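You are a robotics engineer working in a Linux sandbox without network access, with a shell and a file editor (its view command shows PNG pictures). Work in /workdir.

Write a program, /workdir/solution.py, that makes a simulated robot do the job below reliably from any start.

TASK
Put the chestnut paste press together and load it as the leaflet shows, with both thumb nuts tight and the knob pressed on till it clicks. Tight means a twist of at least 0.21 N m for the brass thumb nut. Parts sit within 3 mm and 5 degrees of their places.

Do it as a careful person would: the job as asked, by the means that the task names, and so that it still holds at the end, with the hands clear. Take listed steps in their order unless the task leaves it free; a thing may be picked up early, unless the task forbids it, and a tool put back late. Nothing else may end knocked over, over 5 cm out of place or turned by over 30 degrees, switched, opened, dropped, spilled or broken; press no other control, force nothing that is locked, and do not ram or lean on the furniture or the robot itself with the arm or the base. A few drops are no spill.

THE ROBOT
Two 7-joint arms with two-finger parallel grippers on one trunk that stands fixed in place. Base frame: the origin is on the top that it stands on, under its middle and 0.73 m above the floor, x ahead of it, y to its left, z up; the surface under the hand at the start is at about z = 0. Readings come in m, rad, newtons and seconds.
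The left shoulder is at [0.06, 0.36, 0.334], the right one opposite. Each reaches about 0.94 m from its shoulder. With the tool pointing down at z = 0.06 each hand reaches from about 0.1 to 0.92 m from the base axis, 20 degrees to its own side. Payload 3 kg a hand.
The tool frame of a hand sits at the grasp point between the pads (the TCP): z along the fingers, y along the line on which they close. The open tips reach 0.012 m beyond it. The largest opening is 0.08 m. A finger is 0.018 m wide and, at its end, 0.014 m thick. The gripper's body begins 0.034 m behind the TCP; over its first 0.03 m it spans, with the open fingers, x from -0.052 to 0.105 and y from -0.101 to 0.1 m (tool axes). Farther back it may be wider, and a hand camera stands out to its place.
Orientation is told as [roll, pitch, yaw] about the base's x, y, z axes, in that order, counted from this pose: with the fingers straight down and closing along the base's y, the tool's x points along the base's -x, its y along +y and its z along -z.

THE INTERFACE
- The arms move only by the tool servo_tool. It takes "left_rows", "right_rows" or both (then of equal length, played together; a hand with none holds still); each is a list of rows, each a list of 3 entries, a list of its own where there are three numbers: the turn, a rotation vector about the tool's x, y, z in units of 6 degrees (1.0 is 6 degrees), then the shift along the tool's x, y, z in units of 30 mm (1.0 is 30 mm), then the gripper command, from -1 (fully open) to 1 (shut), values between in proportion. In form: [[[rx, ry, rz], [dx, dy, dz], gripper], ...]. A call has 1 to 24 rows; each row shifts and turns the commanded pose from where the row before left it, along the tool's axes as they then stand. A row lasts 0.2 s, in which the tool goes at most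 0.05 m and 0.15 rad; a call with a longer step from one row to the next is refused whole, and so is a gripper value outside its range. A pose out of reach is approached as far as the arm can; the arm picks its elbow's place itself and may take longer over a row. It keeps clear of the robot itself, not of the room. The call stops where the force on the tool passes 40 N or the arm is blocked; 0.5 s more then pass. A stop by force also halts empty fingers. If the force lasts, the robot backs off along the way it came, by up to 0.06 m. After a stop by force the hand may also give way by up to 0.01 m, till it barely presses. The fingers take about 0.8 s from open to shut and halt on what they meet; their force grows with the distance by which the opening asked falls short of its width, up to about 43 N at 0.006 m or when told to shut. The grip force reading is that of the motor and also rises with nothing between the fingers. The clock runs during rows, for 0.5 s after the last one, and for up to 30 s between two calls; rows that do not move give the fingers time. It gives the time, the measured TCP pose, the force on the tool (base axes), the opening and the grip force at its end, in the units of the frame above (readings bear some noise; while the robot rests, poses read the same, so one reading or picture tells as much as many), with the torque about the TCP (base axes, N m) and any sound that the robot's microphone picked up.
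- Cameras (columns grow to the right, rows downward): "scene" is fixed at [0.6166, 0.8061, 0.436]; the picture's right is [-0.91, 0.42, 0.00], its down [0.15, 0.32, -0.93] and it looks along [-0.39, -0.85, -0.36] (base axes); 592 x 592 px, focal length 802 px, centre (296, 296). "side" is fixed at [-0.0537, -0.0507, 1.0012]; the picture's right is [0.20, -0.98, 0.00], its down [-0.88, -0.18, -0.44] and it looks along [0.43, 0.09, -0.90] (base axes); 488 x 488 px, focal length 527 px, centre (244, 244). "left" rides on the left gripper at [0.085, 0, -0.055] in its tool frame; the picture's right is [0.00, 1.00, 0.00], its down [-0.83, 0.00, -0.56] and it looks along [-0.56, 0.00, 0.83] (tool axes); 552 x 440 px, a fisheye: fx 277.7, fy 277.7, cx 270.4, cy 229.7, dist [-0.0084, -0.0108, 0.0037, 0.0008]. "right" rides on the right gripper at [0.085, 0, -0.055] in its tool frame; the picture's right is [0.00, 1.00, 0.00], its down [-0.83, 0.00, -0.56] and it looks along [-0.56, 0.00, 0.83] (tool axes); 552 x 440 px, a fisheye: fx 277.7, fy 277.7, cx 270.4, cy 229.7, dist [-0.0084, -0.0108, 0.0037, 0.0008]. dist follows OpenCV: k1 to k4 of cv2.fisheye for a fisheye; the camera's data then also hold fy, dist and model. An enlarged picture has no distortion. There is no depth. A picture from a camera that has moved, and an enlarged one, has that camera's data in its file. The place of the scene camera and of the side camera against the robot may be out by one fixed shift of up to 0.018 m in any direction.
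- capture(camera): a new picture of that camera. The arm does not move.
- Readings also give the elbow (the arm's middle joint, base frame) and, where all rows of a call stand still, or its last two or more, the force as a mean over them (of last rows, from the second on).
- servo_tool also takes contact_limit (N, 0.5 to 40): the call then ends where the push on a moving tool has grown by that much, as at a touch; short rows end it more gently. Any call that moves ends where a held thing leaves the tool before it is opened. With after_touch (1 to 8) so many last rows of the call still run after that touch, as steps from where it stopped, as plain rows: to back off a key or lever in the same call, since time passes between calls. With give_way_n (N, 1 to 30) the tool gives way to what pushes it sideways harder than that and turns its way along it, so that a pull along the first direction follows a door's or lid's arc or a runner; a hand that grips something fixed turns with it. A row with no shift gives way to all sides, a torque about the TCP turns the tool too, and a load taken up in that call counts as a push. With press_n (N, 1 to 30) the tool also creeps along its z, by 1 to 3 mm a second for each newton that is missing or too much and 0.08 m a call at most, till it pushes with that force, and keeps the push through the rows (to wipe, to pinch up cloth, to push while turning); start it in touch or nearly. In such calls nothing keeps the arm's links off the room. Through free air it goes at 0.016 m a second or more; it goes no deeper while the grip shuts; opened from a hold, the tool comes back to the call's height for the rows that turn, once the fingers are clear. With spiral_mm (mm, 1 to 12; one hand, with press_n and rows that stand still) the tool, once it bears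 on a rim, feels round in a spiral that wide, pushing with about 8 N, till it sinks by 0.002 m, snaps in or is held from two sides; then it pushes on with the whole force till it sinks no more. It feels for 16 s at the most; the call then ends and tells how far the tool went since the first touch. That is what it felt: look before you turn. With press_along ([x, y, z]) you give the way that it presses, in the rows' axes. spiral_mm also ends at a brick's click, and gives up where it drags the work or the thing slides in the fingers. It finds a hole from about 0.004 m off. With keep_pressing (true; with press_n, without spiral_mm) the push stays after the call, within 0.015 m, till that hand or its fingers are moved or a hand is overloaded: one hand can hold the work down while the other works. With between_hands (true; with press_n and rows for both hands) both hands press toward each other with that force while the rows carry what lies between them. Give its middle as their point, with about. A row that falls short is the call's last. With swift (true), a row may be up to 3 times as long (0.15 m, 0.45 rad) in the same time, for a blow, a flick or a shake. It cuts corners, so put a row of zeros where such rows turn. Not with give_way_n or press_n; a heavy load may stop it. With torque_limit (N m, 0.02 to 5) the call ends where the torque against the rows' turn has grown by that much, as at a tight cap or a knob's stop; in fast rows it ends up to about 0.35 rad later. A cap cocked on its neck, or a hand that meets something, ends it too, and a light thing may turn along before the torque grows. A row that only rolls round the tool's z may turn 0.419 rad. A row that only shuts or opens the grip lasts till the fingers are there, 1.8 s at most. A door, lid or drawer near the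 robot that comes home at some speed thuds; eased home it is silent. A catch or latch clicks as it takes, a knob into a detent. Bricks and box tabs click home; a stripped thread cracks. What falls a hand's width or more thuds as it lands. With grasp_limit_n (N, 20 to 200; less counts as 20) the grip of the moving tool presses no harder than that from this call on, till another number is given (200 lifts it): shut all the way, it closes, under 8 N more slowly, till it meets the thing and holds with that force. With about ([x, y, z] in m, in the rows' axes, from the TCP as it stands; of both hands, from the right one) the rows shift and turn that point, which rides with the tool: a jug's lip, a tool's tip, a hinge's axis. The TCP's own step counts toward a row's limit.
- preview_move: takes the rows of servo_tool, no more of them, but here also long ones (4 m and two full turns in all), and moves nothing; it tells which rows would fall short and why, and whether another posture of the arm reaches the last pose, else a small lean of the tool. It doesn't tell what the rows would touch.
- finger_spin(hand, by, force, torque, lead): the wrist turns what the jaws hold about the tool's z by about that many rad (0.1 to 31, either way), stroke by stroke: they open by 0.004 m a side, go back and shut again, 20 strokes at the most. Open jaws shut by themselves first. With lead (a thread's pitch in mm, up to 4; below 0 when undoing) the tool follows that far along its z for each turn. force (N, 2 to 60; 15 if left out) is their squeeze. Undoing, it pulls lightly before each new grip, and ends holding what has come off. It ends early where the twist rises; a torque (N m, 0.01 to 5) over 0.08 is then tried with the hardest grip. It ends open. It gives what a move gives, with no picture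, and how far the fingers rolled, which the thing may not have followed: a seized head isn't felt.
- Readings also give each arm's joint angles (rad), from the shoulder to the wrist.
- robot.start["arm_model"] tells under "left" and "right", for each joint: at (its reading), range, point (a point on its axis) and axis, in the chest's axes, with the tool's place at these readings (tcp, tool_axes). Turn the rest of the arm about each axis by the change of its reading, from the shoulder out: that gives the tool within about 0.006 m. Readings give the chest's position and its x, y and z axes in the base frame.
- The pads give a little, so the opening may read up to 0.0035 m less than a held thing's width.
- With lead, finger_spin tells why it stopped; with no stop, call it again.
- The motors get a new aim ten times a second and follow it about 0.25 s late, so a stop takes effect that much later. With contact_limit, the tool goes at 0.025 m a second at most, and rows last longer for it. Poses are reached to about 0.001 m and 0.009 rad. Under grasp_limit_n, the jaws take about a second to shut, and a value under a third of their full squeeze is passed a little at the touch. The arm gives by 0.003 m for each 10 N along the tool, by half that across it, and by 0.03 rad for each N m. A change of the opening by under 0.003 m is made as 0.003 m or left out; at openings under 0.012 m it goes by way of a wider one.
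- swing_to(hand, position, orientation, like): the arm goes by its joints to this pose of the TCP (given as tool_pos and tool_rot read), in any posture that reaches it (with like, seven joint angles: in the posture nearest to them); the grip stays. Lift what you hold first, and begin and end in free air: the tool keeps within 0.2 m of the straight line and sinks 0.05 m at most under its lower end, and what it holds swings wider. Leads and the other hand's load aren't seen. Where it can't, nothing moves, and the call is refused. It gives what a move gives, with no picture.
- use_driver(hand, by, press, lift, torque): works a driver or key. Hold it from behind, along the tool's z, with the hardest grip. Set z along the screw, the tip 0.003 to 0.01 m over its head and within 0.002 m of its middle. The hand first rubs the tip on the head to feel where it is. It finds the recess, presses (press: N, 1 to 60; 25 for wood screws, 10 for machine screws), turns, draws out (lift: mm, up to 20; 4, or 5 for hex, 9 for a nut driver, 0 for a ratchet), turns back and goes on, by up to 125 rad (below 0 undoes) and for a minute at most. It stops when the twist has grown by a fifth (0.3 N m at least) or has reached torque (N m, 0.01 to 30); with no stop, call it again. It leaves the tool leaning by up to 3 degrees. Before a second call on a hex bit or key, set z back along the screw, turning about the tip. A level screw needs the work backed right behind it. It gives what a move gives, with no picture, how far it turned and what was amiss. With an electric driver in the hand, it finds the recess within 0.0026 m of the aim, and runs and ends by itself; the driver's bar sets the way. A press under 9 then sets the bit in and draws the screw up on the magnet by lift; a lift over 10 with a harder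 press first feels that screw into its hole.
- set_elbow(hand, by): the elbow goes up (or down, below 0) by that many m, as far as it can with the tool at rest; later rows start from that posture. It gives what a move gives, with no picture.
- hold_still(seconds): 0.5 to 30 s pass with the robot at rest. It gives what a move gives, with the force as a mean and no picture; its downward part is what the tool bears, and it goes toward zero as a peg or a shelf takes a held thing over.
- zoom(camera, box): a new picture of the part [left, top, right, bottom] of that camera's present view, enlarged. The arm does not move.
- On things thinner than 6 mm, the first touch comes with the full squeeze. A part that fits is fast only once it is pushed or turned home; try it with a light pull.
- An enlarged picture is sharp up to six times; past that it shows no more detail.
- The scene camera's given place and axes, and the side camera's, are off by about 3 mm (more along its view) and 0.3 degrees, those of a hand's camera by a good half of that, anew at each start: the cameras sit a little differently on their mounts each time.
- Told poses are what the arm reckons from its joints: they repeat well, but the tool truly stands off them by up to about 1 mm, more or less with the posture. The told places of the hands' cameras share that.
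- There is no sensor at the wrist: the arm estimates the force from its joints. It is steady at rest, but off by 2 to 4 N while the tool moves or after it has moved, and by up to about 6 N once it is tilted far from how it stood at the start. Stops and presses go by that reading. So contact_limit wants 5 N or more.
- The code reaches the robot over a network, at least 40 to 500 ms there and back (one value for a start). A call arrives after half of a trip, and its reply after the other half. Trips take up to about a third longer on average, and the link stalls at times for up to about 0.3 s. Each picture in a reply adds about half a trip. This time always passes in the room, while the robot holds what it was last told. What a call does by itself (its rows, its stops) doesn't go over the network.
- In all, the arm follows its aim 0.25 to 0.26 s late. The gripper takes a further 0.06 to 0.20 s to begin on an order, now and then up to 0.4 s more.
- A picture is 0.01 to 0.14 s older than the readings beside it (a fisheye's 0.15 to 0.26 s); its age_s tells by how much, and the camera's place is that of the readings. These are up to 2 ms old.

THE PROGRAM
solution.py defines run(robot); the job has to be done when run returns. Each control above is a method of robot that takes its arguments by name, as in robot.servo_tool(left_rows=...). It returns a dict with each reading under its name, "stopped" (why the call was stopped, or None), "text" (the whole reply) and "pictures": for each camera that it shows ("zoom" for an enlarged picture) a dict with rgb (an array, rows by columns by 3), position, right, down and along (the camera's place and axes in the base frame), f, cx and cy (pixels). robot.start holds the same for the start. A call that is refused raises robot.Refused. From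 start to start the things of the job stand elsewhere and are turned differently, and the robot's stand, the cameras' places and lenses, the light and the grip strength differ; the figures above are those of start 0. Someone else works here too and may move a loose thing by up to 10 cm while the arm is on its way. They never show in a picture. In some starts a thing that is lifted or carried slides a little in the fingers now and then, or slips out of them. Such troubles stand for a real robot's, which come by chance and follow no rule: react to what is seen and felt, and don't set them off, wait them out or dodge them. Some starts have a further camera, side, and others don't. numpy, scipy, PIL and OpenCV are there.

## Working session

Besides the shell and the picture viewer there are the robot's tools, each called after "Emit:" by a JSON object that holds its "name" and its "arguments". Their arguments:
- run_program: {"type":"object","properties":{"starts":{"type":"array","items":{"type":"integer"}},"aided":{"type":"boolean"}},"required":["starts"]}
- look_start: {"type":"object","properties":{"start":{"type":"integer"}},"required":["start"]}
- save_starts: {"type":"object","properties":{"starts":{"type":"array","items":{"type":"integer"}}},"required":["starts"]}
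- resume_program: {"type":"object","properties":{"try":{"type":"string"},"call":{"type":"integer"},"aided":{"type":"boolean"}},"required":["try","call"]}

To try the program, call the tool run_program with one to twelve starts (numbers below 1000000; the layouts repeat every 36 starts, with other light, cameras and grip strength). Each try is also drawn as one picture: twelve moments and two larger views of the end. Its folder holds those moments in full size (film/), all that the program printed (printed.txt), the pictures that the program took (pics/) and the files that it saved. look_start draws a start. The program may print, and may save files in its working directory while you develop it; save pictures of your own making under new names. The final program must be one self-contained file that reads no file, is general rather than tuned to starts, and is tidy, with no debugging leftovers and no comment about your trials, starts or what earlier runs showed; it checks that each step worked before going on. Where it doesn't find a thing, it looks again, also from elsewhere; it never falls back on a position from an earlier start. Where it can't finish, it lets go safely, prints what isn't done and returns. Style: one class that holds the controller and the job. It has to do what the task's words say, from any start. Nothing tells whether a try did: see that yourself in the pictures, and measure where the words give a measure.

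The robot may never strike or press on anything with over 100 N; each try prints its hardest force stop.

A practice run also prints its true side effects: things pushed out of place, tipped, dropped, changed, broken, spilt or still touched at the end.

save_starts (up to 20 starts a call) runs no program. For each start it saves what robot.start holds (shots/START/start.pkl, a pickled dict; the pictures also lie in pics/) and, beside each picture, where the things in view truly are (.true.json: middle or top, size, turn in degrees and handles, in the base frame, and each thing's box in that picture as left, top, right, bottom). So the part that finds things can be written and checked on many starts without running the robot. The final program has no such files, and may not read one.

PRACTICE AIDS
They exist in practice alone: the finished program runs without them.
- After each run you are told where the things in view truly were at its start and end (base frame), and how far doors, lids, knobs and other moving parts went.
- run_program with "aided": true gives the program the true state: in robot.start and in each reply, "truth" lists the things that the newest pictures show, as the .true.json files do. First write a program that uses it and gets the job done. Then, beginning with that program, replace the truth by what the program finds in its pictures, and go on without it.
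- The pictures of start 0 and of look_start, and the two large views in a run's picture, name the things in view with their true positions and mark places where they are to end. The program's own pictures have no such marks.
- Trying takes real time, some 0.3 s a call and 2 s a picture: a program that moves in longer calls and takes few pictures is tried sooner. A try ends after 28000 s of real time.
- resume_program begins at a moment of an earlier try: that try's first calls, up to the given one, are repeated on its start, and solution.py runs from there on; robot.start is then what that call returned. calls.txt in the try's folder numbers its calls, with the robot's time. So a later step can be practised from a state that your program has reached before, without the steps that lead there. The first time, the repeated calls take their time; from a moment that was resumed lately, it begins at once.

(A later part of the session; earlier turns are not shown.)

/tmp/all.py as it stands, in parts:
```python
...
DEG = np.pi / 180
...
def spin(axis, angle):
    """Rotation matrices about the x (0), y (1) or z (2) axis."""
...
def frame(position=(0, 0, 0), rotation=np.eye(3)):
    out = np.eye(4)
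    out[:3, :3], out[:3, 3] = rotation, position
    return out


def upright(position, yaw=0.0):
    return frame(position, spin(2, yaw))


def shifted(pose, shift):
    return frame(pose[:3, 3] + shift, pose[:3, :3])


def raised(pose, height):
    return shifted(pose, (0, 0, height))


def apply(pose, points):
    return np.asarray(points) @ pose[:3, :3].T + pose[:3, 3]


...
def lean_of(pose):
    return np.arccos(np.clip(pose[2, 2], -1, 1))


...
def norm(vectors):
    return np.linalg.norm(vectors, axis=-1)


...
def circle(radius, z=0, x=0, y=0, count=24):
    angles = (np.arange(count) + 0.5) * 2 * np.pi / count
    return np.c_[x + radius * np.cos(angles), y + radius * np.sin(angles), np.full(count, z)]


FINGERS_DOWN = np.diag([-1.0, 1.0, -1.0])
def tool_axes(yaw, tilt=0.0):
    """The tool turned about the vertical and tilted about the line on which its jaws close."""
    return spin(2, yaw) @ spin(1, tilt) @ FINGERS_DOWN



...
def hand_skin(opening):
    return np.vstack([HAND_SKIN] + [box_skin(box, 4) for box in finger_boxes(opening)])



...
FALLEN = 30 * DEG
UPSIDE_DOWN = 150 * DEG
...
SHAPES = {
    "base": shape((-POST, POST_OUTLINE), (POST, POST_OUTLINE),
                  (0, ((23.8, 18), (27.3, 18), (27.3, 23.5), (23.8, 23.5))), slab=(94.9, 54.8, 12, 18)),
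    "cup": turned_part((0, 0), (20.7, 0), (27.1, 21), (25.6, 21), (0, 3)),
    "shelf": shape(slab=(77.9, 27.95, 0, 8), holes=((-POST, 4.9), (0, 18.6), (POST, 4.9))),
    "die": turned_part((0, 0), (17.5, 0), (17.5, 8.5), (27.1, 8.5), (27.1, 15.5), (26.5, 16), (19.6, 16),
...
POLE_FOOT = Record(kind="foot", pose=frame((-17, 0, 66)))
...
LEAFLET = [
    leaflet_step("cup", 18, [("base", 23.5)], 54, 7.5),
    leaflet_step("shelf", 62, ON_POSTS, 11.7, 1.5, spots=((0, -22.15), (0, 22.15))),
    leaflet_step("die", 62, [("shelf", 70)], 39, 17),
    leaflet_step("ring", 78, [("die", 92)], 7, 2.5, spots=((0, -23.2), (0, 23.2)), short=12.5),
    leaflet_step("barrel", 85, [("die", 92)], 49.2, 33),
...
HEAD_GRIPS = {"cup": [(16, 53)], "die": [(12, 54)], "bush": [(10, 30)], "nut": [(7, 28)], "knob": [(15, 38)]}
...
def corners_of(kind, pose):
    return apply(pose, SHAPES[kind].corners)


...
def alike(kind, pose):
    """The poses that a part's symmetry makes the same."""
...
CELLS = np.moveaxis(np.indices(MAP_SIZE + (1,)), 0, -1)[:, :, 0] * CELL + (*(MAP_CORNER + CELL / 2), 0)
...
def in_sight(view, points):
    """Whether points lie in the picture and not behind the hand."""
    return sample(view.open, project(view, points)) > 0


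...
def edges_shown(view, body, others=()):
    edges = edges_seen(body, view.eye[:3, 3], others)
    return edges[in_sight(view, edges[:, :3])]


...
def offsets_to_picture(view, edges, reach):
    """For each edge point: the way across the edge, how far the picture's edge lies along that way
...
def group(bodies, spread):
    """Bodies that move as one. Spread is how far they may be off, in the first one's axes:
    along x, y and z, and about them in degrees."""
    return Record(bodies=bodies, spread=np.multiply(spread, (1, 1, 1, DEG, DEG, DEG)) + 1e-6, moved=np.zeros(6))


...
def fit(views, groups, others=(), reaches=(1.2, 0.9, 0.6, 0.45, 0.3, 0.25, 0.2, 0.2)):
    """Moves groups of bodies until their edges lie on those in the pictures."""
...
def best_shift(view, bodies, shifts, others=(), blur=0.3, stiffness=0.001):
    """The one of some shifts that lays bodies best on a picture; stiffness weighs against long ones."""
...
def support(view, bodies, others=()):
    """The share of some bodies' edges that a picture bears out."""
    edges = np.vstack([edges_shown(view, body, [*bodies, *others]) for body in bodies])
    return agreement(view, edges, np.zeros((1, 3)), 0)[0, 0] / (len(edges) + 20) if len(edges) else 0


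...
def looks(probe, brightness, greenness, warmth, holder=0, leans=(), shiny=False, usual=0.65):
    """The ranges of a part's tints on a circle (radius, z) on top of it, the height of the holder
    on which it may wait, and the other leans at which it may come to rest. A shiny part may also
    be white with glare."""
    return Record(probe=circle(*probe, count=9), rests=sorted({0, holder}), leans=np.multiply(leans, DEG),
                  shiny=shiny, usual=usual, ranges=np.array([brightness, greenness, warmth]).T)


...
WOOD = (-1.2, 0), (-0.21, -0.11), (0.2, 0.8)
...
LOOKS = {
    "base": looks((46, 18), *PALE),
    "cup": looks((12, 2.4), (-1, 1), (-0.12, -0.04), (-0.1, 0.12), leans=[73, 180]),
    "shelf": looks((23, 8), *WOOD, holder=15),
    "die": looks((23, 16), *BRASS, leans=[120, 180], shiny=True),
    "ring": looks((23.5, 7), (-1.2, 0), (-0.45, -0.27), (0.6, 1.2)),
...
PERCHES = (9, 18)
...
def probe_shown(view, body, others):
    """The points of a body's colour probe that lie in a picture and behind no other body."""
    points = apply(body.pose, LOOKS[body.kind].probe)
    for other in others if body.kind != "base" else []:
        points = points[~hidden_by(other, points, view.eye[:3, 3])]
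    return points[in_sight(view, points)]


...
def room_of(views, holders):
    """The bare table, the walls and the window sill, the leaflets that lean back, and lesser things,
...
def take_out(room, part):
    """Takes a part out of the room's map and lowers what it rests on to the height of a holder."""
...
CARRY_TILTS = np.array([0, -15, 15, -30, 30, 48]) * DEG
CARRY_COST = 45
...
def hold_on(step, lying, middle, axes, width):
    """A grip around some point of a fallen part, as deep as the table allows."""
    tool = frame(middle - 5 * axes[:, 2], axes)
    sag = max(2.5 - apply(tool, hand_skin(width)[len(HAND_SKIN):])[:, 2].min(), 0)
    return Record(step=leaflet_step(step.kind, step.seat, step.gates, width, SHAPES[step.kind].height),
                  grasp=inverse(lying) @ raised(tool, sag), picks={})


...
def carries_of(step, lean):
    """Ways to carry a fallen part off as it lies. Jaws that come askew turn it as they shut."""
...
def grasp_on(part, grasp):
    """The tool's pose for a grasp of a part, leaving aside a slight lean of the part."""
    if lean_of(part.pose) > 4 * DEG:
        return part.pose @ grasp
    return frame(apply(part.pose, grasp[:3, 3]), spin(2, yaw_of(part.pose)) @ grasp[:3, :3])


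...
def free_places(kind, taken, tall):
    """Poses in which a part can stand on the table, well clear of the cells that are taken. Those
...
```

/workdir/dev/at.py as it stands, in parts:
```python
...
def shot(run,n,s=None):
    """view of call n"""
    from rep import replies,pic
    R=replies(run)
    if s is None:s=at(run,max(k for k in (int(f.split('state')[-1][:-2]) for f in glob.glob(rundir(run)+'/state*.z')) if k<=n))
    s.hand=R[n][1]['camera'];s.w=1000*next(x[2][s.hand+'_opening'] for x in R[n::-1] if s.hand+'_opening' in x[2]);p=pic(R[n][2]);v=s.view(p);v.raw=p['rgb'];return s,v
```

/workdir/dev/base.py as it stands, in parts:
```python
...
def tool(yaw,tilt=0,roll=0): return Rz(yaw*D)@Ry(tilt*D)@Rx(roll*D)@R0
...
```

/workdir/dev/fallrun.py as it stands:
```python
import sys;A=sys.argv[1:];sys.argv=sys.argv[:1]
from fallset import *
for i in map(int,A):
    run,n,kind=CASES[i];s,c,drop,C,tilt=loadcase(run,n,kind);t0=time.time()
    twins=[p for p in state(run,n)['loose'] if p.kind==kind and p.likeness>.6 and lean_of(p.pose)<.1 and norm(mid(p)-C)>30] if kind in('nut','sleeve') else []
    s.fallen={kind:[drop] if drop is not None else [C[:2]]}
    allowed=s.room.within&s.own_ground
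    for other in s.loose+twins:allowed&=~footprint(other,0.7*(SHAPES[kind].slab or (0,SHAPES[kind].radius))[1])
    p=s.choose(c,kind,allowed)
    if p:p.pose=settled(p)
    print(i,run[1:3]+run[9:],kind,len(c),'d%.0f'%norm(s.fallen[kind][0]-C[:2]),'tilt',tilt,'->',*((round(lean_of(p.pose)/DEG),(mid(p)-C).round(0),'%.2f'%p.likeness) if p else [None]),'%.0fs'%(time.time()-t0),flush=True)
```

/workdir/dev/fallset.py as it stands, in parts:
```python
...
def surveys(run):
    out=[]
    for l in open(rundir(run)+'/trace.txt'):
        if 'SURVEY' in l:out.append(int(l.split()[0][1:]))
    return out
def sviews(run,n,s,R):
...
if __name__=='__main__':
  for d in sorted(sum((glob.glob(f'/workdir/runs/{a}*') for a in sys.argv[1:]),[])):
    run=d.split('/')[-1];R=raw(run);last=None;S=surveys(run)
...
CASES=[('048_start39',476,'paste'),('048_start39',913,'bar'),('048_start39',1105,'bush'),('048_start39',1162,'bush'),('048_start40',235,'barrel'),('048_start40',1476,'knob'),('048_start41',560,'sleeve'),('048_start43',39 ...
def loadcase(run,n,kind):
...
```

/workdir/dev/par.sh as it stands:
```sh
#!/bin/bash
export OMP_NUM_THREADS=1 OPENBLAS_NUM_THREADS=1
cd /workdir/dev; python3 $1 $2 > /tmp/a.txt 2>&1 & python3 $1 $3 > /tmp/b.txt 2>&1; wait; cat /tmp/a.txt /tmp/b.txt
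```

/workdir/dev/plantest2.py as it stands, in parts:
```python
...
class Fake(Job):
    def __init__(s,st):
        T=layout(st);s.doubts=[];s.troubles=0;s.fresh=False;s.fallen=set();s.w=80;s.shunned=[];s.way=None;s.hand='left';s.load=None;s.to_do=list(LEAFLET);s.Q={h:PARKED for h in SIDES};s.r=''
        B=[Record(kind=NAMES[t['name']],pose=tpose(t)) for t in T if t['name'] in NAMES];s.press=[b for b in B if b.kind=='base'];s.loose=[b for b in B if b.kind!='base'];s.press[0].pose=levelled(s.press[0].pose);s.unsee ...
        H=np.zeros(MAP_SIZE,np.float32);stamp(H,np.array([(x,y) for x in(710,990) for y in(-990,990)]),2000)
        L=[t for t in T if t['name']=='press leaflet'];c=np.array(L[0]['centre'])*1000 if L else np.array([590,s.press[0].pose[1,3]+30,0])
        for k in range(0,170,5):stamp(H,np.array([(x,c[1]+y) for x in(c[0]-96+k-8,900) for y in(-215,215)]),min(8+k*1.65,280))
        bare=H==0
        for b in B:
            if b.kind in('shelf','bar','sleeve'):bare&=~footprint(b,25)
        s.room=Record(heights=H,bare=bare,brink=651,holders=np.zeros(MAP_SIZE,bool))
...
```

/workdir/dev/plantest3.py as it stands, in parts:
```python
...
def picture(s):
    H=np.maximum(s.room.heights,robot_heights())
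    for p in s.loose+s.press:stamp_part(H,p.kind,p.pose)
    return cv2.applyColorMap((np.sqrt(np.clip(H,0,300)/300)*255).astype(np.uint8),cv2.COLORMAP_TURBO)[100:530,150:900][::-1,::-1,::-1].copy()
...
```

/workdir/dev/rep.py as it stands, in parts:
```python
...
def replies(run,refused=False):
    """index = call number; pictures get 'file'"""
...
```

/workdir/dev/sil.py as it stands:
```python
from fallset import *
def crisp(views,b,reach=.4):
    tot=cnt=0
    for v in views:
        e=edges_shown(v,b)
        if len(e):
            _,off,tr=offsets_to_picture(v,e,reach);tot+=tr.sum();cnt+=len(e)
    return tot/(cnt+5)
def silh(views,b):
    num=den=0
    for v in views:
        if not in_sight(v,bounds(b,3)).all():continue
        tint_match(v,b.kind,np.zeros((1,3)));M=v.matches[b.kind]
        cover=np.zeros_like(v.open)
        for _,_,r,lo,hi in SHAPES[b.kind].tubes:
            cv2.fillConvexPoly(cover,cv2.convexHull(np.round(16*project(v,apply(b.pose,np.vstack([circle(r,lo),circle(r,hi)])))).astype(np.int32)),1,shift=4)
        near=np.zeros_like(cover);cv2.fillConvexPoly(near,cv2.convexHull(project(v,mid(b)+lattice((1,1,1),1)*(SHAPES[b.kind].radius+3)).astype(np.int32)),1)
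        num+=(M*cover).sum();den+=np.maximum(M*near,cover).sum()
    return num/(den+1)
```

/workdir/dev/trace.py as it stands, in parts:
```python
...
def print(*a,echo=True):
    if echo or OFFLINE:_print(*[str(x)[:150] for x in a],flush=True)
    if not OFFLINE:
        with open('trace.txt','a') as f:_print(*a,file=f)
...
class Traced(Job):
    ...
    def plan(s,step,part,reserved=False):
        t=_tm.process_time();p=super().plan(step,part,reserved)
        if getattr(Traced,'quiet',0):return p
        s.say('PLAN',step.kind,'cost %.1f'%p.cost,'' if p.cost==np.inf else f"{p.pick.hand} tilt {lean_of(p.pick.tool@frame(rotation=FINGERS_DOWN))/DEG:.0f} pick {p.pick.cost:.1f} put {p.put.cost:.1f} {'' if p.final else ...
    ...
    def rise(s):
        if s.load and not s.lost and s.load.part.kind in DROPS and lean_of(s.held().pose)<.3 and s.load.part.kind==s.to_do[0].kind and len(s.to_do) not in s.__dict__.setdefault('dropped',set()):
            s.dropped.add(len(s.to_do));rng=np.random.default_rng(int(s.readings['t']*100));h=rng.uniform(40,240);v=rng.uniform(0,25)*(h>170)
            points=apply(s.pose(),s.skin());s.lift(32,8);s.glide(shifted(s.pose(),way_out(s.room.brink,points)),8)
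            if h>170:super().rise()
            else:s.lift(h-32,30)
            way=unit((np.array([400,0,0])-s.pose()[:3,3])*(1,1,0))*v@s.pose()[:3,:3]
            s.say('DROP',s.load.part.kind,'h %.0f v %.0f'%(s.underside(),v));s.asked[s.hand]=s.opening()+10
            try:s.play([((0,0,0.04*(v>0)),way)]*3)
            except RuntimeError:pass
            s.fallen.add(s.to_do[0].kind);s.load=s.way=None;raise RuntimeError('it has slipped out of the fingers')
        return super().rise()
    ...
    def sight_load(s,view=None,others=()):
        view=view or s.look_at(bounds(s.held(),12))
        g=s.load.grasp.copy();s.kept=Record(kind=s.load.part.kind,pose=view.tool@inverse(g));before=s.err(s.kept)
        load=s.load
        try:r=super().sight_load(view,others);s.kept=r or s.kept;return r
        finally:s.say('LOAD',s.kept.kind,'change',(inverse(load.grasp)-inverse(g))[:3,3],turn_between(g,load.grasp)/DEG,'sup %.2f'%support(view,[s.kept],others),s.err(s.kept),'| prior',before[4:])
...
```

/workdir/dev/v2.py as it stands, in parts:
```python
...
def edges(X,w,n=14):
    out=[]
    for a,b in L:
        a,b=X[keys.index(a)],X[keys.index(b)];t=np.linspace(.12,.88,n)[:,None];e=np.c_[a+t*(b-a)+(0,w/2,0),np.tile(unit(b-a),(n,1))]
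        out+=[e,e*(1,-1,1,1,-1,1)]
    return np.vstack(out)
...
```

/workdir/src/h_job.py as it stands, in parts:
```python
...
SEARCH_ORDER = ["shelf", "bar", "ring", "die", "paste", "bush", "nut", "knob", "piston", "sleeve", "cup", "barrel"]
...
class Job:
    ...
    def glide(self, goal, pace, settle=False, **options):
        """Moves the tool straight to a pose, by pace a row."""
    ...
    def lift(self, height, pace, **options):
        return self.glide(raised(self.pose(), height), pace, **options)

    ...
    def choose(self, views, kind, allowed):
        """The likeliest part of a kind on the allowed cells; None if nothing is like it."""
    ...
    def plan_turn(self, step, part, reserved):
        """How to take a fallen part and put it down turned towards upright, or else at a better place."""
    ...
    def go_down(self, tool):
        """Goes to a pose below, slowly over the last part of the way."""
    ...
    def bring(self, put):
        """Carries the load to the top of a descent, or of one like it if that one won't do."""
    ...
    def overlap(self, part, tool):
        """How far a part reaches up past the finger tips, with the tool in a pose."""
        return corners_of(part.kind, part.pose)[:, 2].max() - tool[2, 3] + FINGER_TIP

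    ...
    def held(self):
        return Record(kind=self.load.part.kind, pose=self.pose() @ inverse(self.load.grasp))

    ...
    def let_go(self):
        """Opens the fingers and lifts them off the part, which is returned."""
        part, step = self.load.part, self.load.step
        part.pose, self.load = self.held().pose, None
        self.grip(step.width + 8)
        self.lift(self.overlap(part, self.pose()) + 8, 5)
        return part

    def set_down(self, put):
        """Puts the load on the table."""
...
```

View /workdir/pics/a.png

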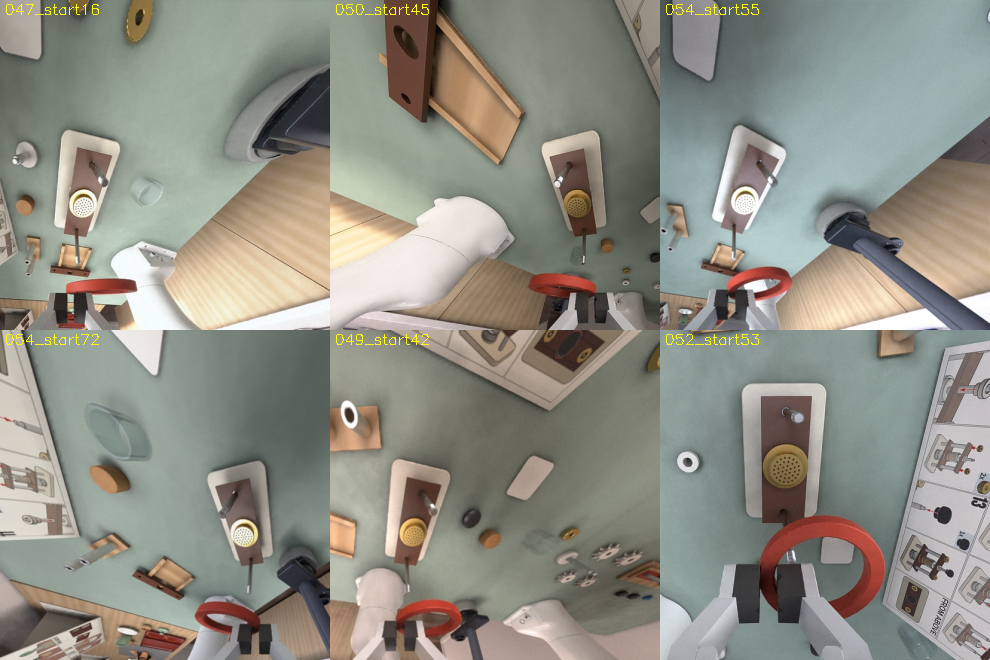

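```bash
cd /workdir && cp -r src /tmp/src_054 && dev/e <<'EOF'
sub('C','7, 2.5, spots=((0, -23.2), (0, 23.2)), short=12.5)','7, 1.5, spots=((0, -23.2), (0, 23.2)), short=13.5)')
sub('C','''    """The pose of a part that rests on the table at a lean, with its middle above the origin."""
    pose = frame(rotation=spin(2, yaw) @ spin(1, lean))
    x, y, _ = apply(pose, (0, 0, SHAPES[kind].height / 2))
''','''    """The pose of a part that rests on the table at a lean, with its middle above the origin."""
    pose = frame(rotation=spin(2, yaw) @ spin(0 if SHAPES[kind].slab else 1, lean))
    x, y, _ = middle_of(kind, pose)
''')
sub('C','''def resting(''','''def middle_of(kind, pose):
    return apply(pose, (0, 0, SHAPES[kind].height / 2))


def on_side(pose):
    return FALLEN < lean_of(pose) < UPSIDE_DOWN


def turned_over(kind, pose):
    return pose @ frame((0, 0, SHAPES[kind].height), FINGERS_DOWN)


def resting(''')
sub('C','''    form = SHAPES[kind]
    flips = kind in ("barrel", "paste", "sleeve") and lean_of(pose) > FALLEN
    ends = [pose] + [pose @ frame((0, 0, form.height), FINGERS_DOWN)] * int(flips)
    return [end @ upright((0, 0, 0), yaw * DEG) for end in ends for yaw in range(0, 360, 180 if form.slab else 10)]
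''','''    ends = [pose, turned_over(kind, pose)] if kind in ("barrel", "paste", "sleeve") and on_side(pose) else [pose]
    yaws = range(0, 360, 180 if SHAPES[kind].slab else 10)
    return [end @ upright((0, 0, 0), yaw * DEG) for end in ends for yaw in yaws]
''')
sub('E','''def lattice(''','''def crispness(views, body, others=()):
    """The share of a body's edges that lie right on edges in the pictures. Soft shades don't count."""
    shown = [(view, edges_shown(view, body, others)) for view in views]
    trusts = [offsets_to_picture(view, edges, 0.4)[2] for view, edges in shown if len(edges)]
    return sum(map(np.sum, trusts)) / (sum(map(len, trusts)) + 20)


def lattice(''')
sub('F','leans=[62, 90, 180]),\n}','leans=[60, 97, 180]),\n}')
sub('F','"shelf": looks((23, 8), *WOOD, holder=15)','"shelf": looks((23, 8), *WOOD, holder=15, leans=[90])')
sub('F','"bar": looks((14, 10), *WOOD, holder=15)','"bar": looks((14, 10), *WOOD, holder=15, leans=[90])')
sub('F','''    """The points of a body's colour probe that lie in a picture and behind no other body."""
    points = apply(body.pose, LOOKS[body.kind].probe)
''','''    """The points of a body's colour probe that lie in a picture and behind no other body."""
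    probe = LOOKS[body.kind].probe
    points = apply(body.pose, probe * (0.8, 0.8, 0.6) if on_side(body.pose) else probe)
''')
sub('F','places + apply(stances[0], (0, 0, SHAPES[kind].height / 2)))','places + middle_of(kind, stances[0]))')
sub('F','''    on_side = FALLEN < lean < UPSIDE_DOWN
    yaws = range(0, 180, 5) if SHAPES[kind].slab else range(0, 360, 8 if on_side else 45 if 0 < lean < FALLEN else 360)
    stances = [resting(kind, lean, yaw * DEG) for yaw in yaws]
    probe = (circle(3, apply(stances[0], (0, 0, SHAPES[kind].height / 2))[2], count=9) if on_side
             else apply(stances[0], LOOKS[kind].probe))
''','''    lying = FALLEN < lean < UPSIDE_DOWN
    yaws = range(0, 180, 5) if SHAPES[kind].slab else range(0, 360, 8 if lying else 45 if 0 < lean < FALLEN else 360)
    stances = [resting(kind, lean, yaw * DEG) for yaw in yaws]
    probe = circle(3, count=9) + middle_of(kind, stances[0]) if lying else apply(stances[0], LOOKS[kind].probe)
''')
sub('F','''def find(views''','''def fitted(views, kind, pose, askew):
    """A part fitted to the pictures from a rough pose; its lean is free only if it may be askew."""
    body = Record(kind=kind, pose=pose)
    sway, swivel = 4 * askew, 3 if SHAPES[kind].slab else 0
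    for _ in range(2 * askew):
        fit(views, [group([body], (4, 4, 4, 6, 6, swivel))], reaches=(4, 4, 3, 3, 2))
    fit(views, [group([body], (3, 3, 2, sway, sway, swivel))], reaches=(2, 2, 1.5, 1, 1))
    return body


def find(views''')
sub('F','''            body = Record(kind=kind, pose=pose)
            sway, swivel = 4 * (lean > 0 or z in PERCHES), 3 if SHAPES[kind].slab else 0
            for _ in range(2 if sway else 0):
                fit(views, [group([body], (4, 4, 4, 6, 6, swivel))], reaches=(4, 4, 3, 3, 2))
            fit(views, [group([body], (3, 3, 2, sway, sway, swivel))], reaches=(2, 2, 1.5, 1, 1))
''','''            body = fitted(views, kind, pose, bool(lean > 0 or z in PERCHES))
''')
sub('F','''def settled(''','''def other_rests(views, part):
    """A part fitted anew from each of the other ways in which it may have come to rest at its place."""
    kind, middle = part.kind, middle_of(part.kind, part.pose)
    if SHAPES[kind].slab:
        poses = [part.pose @ frame(rotation=spin(1, pitch * DEG) @ spin(0, roll * DEG))
                 for pitch in (-10, 0, 10) for roll in (-45, -20, 0, 20, 45)]
    else:
        poses = [resting(kind, lean, yaw * DEG) for lean in LOOKS[kind].leans if FALLEN < lean < UPSIDE_DOWN
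                 for yaw in range(0, 360, 20)] + [part.pose, turned_over(kind, part.pose)][:2 * int(np.pi in LOOKS[kind].leans)]
    poses = [shifted(pose, middle - middle_of(kind, pose)) for pose in poses]
    return [fitted(views, kind, raised(pose, -corners_of(kind, pose)[:, 2].min(initial=0)), True) for pose in poses]


def settled(''')
sub('F','''def sighted(view, part, others, least):
    """A part's pose as one close picture shows it; None if its likeness there is under least,
    unless its edges alone leave no doubt."""
    seen = Record(kind=part.kind, pose=part.pose)
    if len(probe_shown(view, part, others)) < 5:
        return part.pose
    seen.pose = shifted(seen.pose, best_shift(view, [seen], lattice((8, 8, 0), 0.5), others))
    lean = 3 if part.kind == "paste" or lean_of(part.pose) > 4 * DEG else 0.3
    fit([view], [group([seen], (3, 3, 2, lean, lean, 2 if SHAPES[part.kind].slab else 0))], others)
''','''def close_fit(view, kind, pose, others):
    """A part fitted to one close picture. The sheen along a lying one looks much like its edges."""
    shifts = [best_shift(view, [Record(kind=kind, pose=pose)], lattice((8, 8, 0), 0.5), others)]
    shifts += list(lattice((4, 4, 0), 2)) if on_side(pose) else []
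    bodies = [Record(kind=kind, pose=shifted(pose, shift)) for shift in shifts]
    sway = 3 if kind == "paste" or lean_of(pose) > 4 * DEG else 0.3
    for body in bodies:
        fit([view], [group([body], (3, 3, 2, sway, sway, 2 if SHAPES[kind].slab else 0))], others)
    return max(bodies, key=lambda body: crispness([view], body, others))


def sighted(view, part, others, least):
    """A part's pose as one close picture shows it. None if it seems to be the other way up, or if its
    likeness is under least and its edges alone leave some doubt."""
    if len(probe_shown(view, part, others)) < 5:
        return part.pose
    seen = close_fit(view, part.kind, part.pose, others)
    if part.kind in HEAD_GRIPS and lean_of(part.pose) < FALLEN:
        over = close_fit(view, part.kind, turned_over(part.kind, part.pose), others)
        if support(view, [over], others) > 0.92 * support(view, [seen], others):
            return None
''')
EOF
dev/py <<'EOF'
from sil import *
import collections
D=collections.defaultdict(list)
for d in sorted(sum((glob.glob(f'/workdir/runs/{a}*') for a in('047','049','054','052')),[])):
    run=d.split('/')[-1];R=replies(run)
    for l in open(d+'/trace.txt'):
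        m=re.search(r' PART (cup|die|bush|knob)',l)
        if m:
            kind=m.group(1);n=int(l.split()[0][1:])
            T=[t for t in R[n][2].get('truth') or [] if NAMES.get(t['name'])==kind]
            if not T or 10<T[0]['tilt']<170:continue
            s,v=shot(run,n);t=T[0];C=np.array(t['centre'])*(1000,1000,0);o=[p for p in s.loose+s.press+[POLE_FOOT] if p.kind!=kind]
            if len(probe_shown(v,Record(kind=kind,pose=upright(C)),o))<5:continue
            a,b=[support(v,[close_fit(v,kind,shifted(resting(kind,lean,0),C),o)],o) for lean in(0,np.pi)]
            D[kind,t['tilt']>90,v.eye[2,3]>200].append(round(b/a,2))
for k in sorted(D):print(k,len(D[k]),np.array(sorted(D[k])[-6:]))
EOF
```

```text
('bush', False, np.False_) 12 [0.22 0.23 0.23 0.23 0.23 0.26]
('bush', False, np.True_) 13 [0.56 0.57 0.57 0.57 0.57 0.6 ]
('cup', False, np.False_) 34 [0.57 0.57 0.57 0.6  0.63 0.85]
('cup', False, np.True_) 36 [0.81 0.81 0.82 0.84 0.84 0.89]
('cup', True, np.False_) 1 [2.78]
('cup', True, np.True_) 1 [1.88]
('die', False, np.False_) 21 [0.5  0.52 0.52 0.52 0.53 0.55]
('die', False, np.True_) 22 [0.67 0.67 0.7  0.71 0.74 0.74]
('knob', False, np.False_) 14 [0.32 0.36 0.36 0.36 0.39 0.59]
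('knob', False, np.True_) 14 [0.73 0.79 0.82 0.83 0.88 0.88]
('knob', True, np.False_) 2 [2.82 3.18]
('knob', True, np.True_) 2 [1.34 1.44]
```

```bash
cd /workdir && dev/e <<'EOF'
sub('F','''        if support(view, [over], others) > 0.92 * support(view, [seen], others):''','''        if support(view, [over], others) > (0.85 if part.kind == "nut" else 1.1) * support(view, [seen], others):''')
sub('F','''        poses = [resting(kind, lean, yaw * DEG) for lean in LOOKS[kind].leans if FALLEN < lean < UPSIDE_DOWN
                 for yaw in range(0, 360, 20)] + [part.pose, turned_over(kind, part.pose)][:2 * int(np.pi in LOOKS[kind].leans)]
''','''        poses = [resting(kind, lean, yaw * DEG) for lean in (0, *LOOKS[kind].leans)
                 for yaw in range(0, 360, 20 if FALLEN < lean < UPSIDE_DOWN else 360)]
''')
sub('H','self.fallen = set()','self.fallen = {}')
sub('H','''                self.fallen.add(self.load.part.kind)
''','''                self.note_fall(self.held())
''')
sub('H','''    def check_load(self):''','''    def note_fall(self, part):
        """Notes where a part has left the hand that may now lie any way up, and where its twin is."""
        self.fallen[part.kind] = [other.pose[:2, 3] for other in [part, *self.loose] if other.kind == part.kind]

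    def check_load(self):''')
sub('H','if self.fallen.isdisjoint(step.kind for step in self.to_do):','if not self.fallen:')
sub('H','''        looks, found = LOOKS[kind], []
        usual, toppled = [(z, 0) for z in looks.rests], [(0, lean) for lean in looks.leans]
        doubts = [doubt.view for doubt in self.doubts if doubt.kind == kind]
        table''','''        looks, found = LOOKS[kind], []
        doubts = [doubt.view for doubt in self.doubts if doubt.kind == kind]

        def trust(part):
            return 0.6 if any(sighted(view, part, (), 0.5) is None for view in doubts[-3:]) else 1

        def rank(part):
            way = min((norm(part.pose[:2, 3] - place) for place in self.fallen.get(kind, ())), default=0)
            return part.likeness * (1 + 1 / (1 + (way / 250) ** 2))

        usual, toppled = [(z, 0) for z in looks.rests], [(0, lean) for lean in looks.leans]
        table''')
sub('H','''                if any(sighted(view, part, (), 0.5) is None for view in doubts):
                    part.likeness *= 0.6
                found.append(part)
            best = max(found, key=lambda part: part.likeness, default=None)
            if best and best.likeness > 0.75 * looks.usual:
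                break
        return best if best and best.likeness > 0.45 * looks.usual else None
''','''                if part.likeness > 0.4 * looks.usual:
                    part.likeness *= trust(part)
                    found.append(part)
            best = max(found, key=rank, default=None)
            if best and rank(best) > 1.3 * looks.usual:
                break
        if best and (doubts or kind in self.fallen):
            rests = sorted([best, *other_rests(views, best)], key=lambda part: -crispness(views, part))[:6]
            best.pose = max(rests, key=lambda part: trust(part) * crispness(views, part) + 0.03 * (part is best)).pose
        return best
''')
sub('H','''        for kind in sorted((step.kind for step in self.to_do), key=SEARCH_ORDER.index):
''','''        for kind in sorted((step.kind for step in self.to_do),
                           key=lambda kind: (kind in self.fallen, SEARCH_ORDER.index(kind))):
''')
sub('H','''        self.rise()
        if lean_of(plan.part.pose) > FALLEN:
            self.lost = True
            self.fallen.add(step.kind)
        self.set_down(plan.put)
        return False
''','''        self.rise()
        self.set_down(plan.put)
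        return False
''')
sub('H','''        """Puts the load on the table."""
        put = self.bring(put)
        self.go_down(raised(put.stance, 40) @ self.load.grasp)
        self.sight_load()
        if not self.glide(raised(put.stance, 6) @ self.load.grasp, 5, contact_limit=10):
            self.lift(-7, 1, contact_limit=6)
        self.loose.append(self.let_go())
        self.rise()
''','''        """Puts the load on the table. Unless it was held upright, it has to be looked for afterwards."""
        put, load = self.bring(put), self.load
        self.go_down(raised(put.stance, 40) @ load.grasp)
        if not self.sight_load().sure or load.step not in LEAFLET:
            self.note_fall(self.held())
            self.lost = True
        if not self.glide(raised(put.stance, 6) @ load.grasp, 5, contact_limit=10):
            self.lift(-7, 1, contact_limit=6)
        self.loose.append(self.let_go())
        self.rise()
''')
sub('H','''        if self.glide(tool, 3, contact_limit=8) and self.pose()[2, 3] > tool[2, 3] + 2.5:
''','''        if all(self.glide(tool, 3, contact_limit=8) and self.pose()[2, 3] > tool[2, 3] + 2.5 for _ in range(2)):
''')
sub('H','''        self.doubts, self.unseen = [], None

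    def pinch''','''        self.found_again(part.kind)

    def found_again(self, kind):
        self.fallen.pop(kind, None)
        self.doubts, self.unseen = [], None

    def pinch''')
sub('H','''        self.doubts, self.unseen = [], None
        return True''','''        self.found_again(part.kind)
        return True''')
# slabs
sub('G','''def tilt_cost(''','''def tips_of(step, pose):
    """Ways to grip a slab that lies askew across its width, and to put it down so that it tips flat."""
    _, half_width, _, thickness = SHAPES[step.kind].slab
    roll, _, yaw = Rotation.from_matrix(pose[:3, :3]).as_euler("xyz")
    level = np.round(roll / np.pi) * np.pi
    rest, ways = resting(step.kind, level + np.clip(roll - level, -TIPPING, TIPPING), 0), []
    width = round(2 * half_width * abs(np.cos(roll)) + thickness * abs(np.sin(roll)))
    height = half_width - 8 if width < 2 * thickness else 4 - half_width * abs(np.sin(roll))
    for at, higher, side, tilt in product((-64, -36, 36, 64), (0, 4), (0, np.pi), CARRY_TILTS):
        middle = apply(pose, (at, 0, thickness / 2)) + (0, 0, height + higher)
        hold = hold_on(step, pose, middle, tool_axes(yaw + side, tilt), width)
        hold.step.slack = width - 4
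        cost = CARRY_COST + 3 * abs(tilt) + abs(at) / 10 + higher
        ways.append(Record(hold=hold, rest=raised(rest, drop_of(hold, rest)), cost=cost))
    return ways


def tilt_cost(''')
sub('G','''def turns_of(step, lean):
    """Ways to grip a fallen part and put it down turned towards upright. Where the hand can't follow
    it down to the table, it is let go a little above."""''','''def drop_of(hold, rest):
    """How far above a pose on the table a part has to be let go, as the hand can't follow it down."""
    return max(2.4 - apply(rest @ hold.grasp, hand_skin(hold.step.width + 8))[:, 2].min(), 0)


def turns_of(step, lean):
    """Ways to grip a fallen part and put it down turned towards upright."""''')
sub('G','''            drop = max(2.4 - apply(rest @ hold.grasp, hand_skin(width))[:, 2].min(), 0)
''','''            drop = drop_of(hold, rest)
''')
sub('G','CARRY_COST = 45\n','CARRY_COST = 45\nTIPPING = 63 * DEG\n')
sub('H','''        places = [place @ upright((0, 0, 0), yaw * DEG) for place in self.free_places(part, reserved)[:48:8]
                  for yaw in range(0, 360, 30)]
        best = Record(cost=np.inf)
        turns = turns_of(step, lean_of(part.pose)) + carries_of(step, lean_of(part.pose))
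''','''        free, best = self.free_places(part, reserved), Record(cost=np.inf)
        if SHAPES[part.kind].slab:
            places = [pose for place in free[:140:7] for pose in alike(part.kind, place)]
            turns = tips_of(step, part.pose)
        else:
            places = [pose for place in free[:48:8] for pose in alike(part.kind, place)[::3]]
            turns = turns_of(step, lean_of(part.pose)) + carries_of(step, lean_of(part.pose))
''')
sub('H','''                    best = min(best, first, key=lambda plan: plan.cost)
        return best
''','''                    best = min(best, first, key=lambda plan: plan.cost)
        if best.cost > CARRY_COST and SHAPES[part.kind].slab and part.kind in self.fallen:
            best = min(best, self.plan_turn(step, part, reserved), key=lambda plan: plan.cost)
        return best
''')
EOF
sed -i "s/s.fallen.add(s.to_do\[0\].kind);s.load=s.way=None/s.load and s.note_fall(s.held());s.load=s.way=None/" dev/trace.py; sed -i 's/s.fallen=set()/s.fallen={}/' dev/plantest2.py
dev/par.sh fallrun.py "$(seq -s' ' 0 14)" "$(seq -s' ' 15 26)" | sort -n
```

```text
0 4839 paste 6 d271 tilt 90 -> 89 [-1.  0.  1.] 0.66 7s
1 4839 bar 6 d59 tilt 7 -> 13 [ -6.   2. -11.] 0.69 4s
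2 4839 bush 6 d64 tilt 180 -> 179 [-1.  0.  0.] 0.74 32s
3 4839 bush 6 d11 tilt 90 -> 93 [-1.  0.  0.] 0.52 34s
4 4840 barrel 6 d34 tilt 90 -> 89 [-0.  1. -0.] 0.37 47s
5 4840 knob 6 d246 tilt 97 -> 97 [ 2. -1.  1.] 0.49 26s
6 4841 sleeve 6 d120 tilt 90 -> 91 [1. 1. 1.] 0.50 16s
7 4843 piston 6 d88 tilt 101 -> 102 [-1. -0.  1.] 0.52 22s
8 4843 knob 6 d36 tilt 60 -> 62 [0. 1. 0.] 0.53 18s
9 4915 nut 6 d184 tilt 180 -> 0 [0. 2. 0.] 0.73 7s
10 5044 cup 6 d69 tilt 180 -> 177 [1. 0. 2.] 0.71 27s
11 5046 cup 6 d100 tilt 180 -> 179 [-0.  1.  1.] 0.73 28s
12 5047 shelf 6 d49 tilt 180 -> 1 [-1.  1. -0.] 0.70 9s
13 5248 bush 6 d7 tilt 63 -> 63 [-1. -1. -0.] 0.72 33s
14 5248 knob 6 d158 tilt 180 -> 178 [-1.  0. -1.] 0.72 21s
15 5248 knob 12 d7 tilt 97 -> 97 [-0.  0.  1.] 0.59 41s
16 5248 knob 12 d3 tilt 97 -> 97 [ 0. -1.  1.] 0.69 42s
17 5250 sleeve 12 d115 tilt 90 -> 89 [ 0. -4.  2.] 0.40 65s
18 5253 piston 12 d325 tilt 101 -> 103 [-0.  1.  1.] 0.82 27s
19 5253 bar 12 d84 tilt 90 -> 91 [-1.  1.  0.] 0.66 30s
20 5452 shelf 6 d237 tilt 11 -> 12 [1. 2. 0.] 0.58 8s
21 5455 cup 6 d0 tilt 0 -> 0 [ 1. -0.  0.] 0.68 27s
22 5455 barrel 6 d359 tilt 90 -> 89 [-1.  1.  1.] 0.26 62s
23 5455 barrel 12 d3 tilt 90 -> 94 [-472.  896.    1.] 0.29 85s
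24 5455 barrel 12 d3 tilt 90 -> 94 [-472.  896.    1.] 0.30 85s
25 5455 nut 6 d309 tilt 180 -> 0 [-0.  1.  0.] 0.70 8s
26 5455 nut 6 d27 tilt 180 -> 0 [0. 1. 0.] 0.71 8s
```

```bash
cd /workdir && dev/e <<'EOF'
sub('H','''            searches = [(table, usual + toppled), (perches, product(PERCHES, [0, *looks.leans]))]
''','''            near = np.any([norm(CELLS[..., :2] - place) < 160 for place in self.fallen[kind]], 0)
            searches = [(table & near, usual + toppled), (table & ~near, usual + toppled),
                        (perches, product(PERCHES, [0, *looks.leans]))]
''')
sub('H','''        return sum(part.likeness > 0.65 * LOOKS[part.kind].usual for part in self.loose) == len(self.to_do)
''','''                sights = sum(in_sight(view, part.pose[:3, 3]) for view in views)
                sure += part.likeness > 0.65 * LOOKS[kind].usual and (sights > 2 or kind not in self.fallen)
        return sure == len(self.to_do)
''')
sub('H','''        self.loose = []
        for kind in sorted''','''        self.loose, sure = [], 0
        for kind in sorted''')
sub('H','''        tool = grasp_on(part, pick.grasp)
        self.glide(raised(tool, self.overlap(part, tool) + 5), 5)
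''','''        tool = grasp_on(part, pick.grasp)
        self.note_fall(part)
        self.glide(raised(tool, self.overlap(part, tool) + 5), 5)
''')
sub('H','"""Notes where a part has left the hand that may now lie any way up, and where its twin is."""','"""Notes the last known place of a part that may come to lie any way up, and that of its twin."""')
EOF
dev/par.sh fallrun.py "0 4 5 8 17 19" "18 20 22 23 24" | sort -n
dev/py <<'EOF'
from sil import *
for i in(19,20,1):
    run,n,kind=CASES[i];s,c,drop,C,tilt=loadcase(run,n,kind);s.fallen={kind:[drop]};s.shunned=[]
    w=sviews(run,n,s,replies(run))[0];s.room=room_of(w,s.room.holders)
    p=s.choose(c,kind,s.room.within&s.own_ground);p.pose=settled(p);s.loose.append(p)
    for q in s.press[:1]+s.loose:take_out(s.room,q)
    step=next(x for x in LEAFLET if x.kind==kind)
    for f in(s.plan,s.plan_turn):
        t0=time.time();pl=f(step,p,False)
        print(kind,round(pl.cost,1),*((pl.final,pl.step.width,pl.pick.tool[:3,3],lean_of(pl.put.stance)/DEG,corners_of(kind,pl.put.stance)[:,2].min()) if pl.cost<1e9 else ()),'%.0fs'%(time.time()-t0))
EOF
```

```text
0 4839 paste 6 d271 tilt 90 -> 89 [-1.  0.  1.] 0.66 7s
4 4840 barrel 6 d34 tilt 90 -> 89 [-0.  1. -0.] 0.37 12s
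5 4840 knob 6 d246 tilt 97 -> 97 [ 2. -1.  1.] 0.49 30s
8 4843 knob 6 d36 tilt 60 -> 62 [0. 1. 0.] 0.53 6s
17 5250 sleeve 12 d115 tilt 90 -> 89 [ 0. -4.  2.] 0.40 77s
18 5253 piston 12 d325 tilt 101 -> 103 [-0.  1.  1.] 0.82 31s
19 5253 bar 12 d84 tilt 90 -> 91 [-1.  1.  0.] 0.66 37s
20 5452 shelf 6 d237 tilt 11 -> 12 [1. 2. 0.] 0.58 10s
22 5455 barrel 6 d359 tilt 90 -> 89 [-1.  1.  1.] 0.26 70s
23 5455 barrel 12 d3 tilt 90 -> 90 [-1.  0. -0.] 0.25 110s
24 5455 barrel 12 d3 tilt 90 -> 90 [-1.  0. -0.] 0.26 108s
bar 50.1 False 10 [271.   228.65  46.01] 117.0 0.0 1s
bar 50.1 False 10 [271.   228.65  46.01] 117.0 0.0 1s
shelf 55.5 False 56 [176.11  83.9   16.42] 11.167312395208798 0.2793764991732681 2s
shelf 55.5 False 56 [176.11  83.9   16.42] 11.167312395208798 0.2793764991732681 1s
bar 57.7 False 35 [171.58 550.84  17.39] 12.987689398973059 0.017806910415319788 1s
bar 57.7 False 35 [171.58 550.84  17.39] 12.987689398973059 0.017806910415319788 1s
```

```bash
cd /workdir && ls && wc -l src/*.py solution.py && ls runs | tail -12
```

```text
dev
pics
runs
shots
solution.py
src
start0
    97 src/a_geom.py
   126 src/b_kin.py
   197 src/c_parts.py
   106 src/d_room.py
   259 src/e_vision.py
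   263 src/f_find.py
   223 src/g_plan.py
   945 src/h_job.py
  2334 solution.py
  4550 total
052_start48
052_start49
052_start50
052_start53
053_start51
053_start52
053_start54
053_start55
054_start49
054_start52
054_start55
054_start72
```

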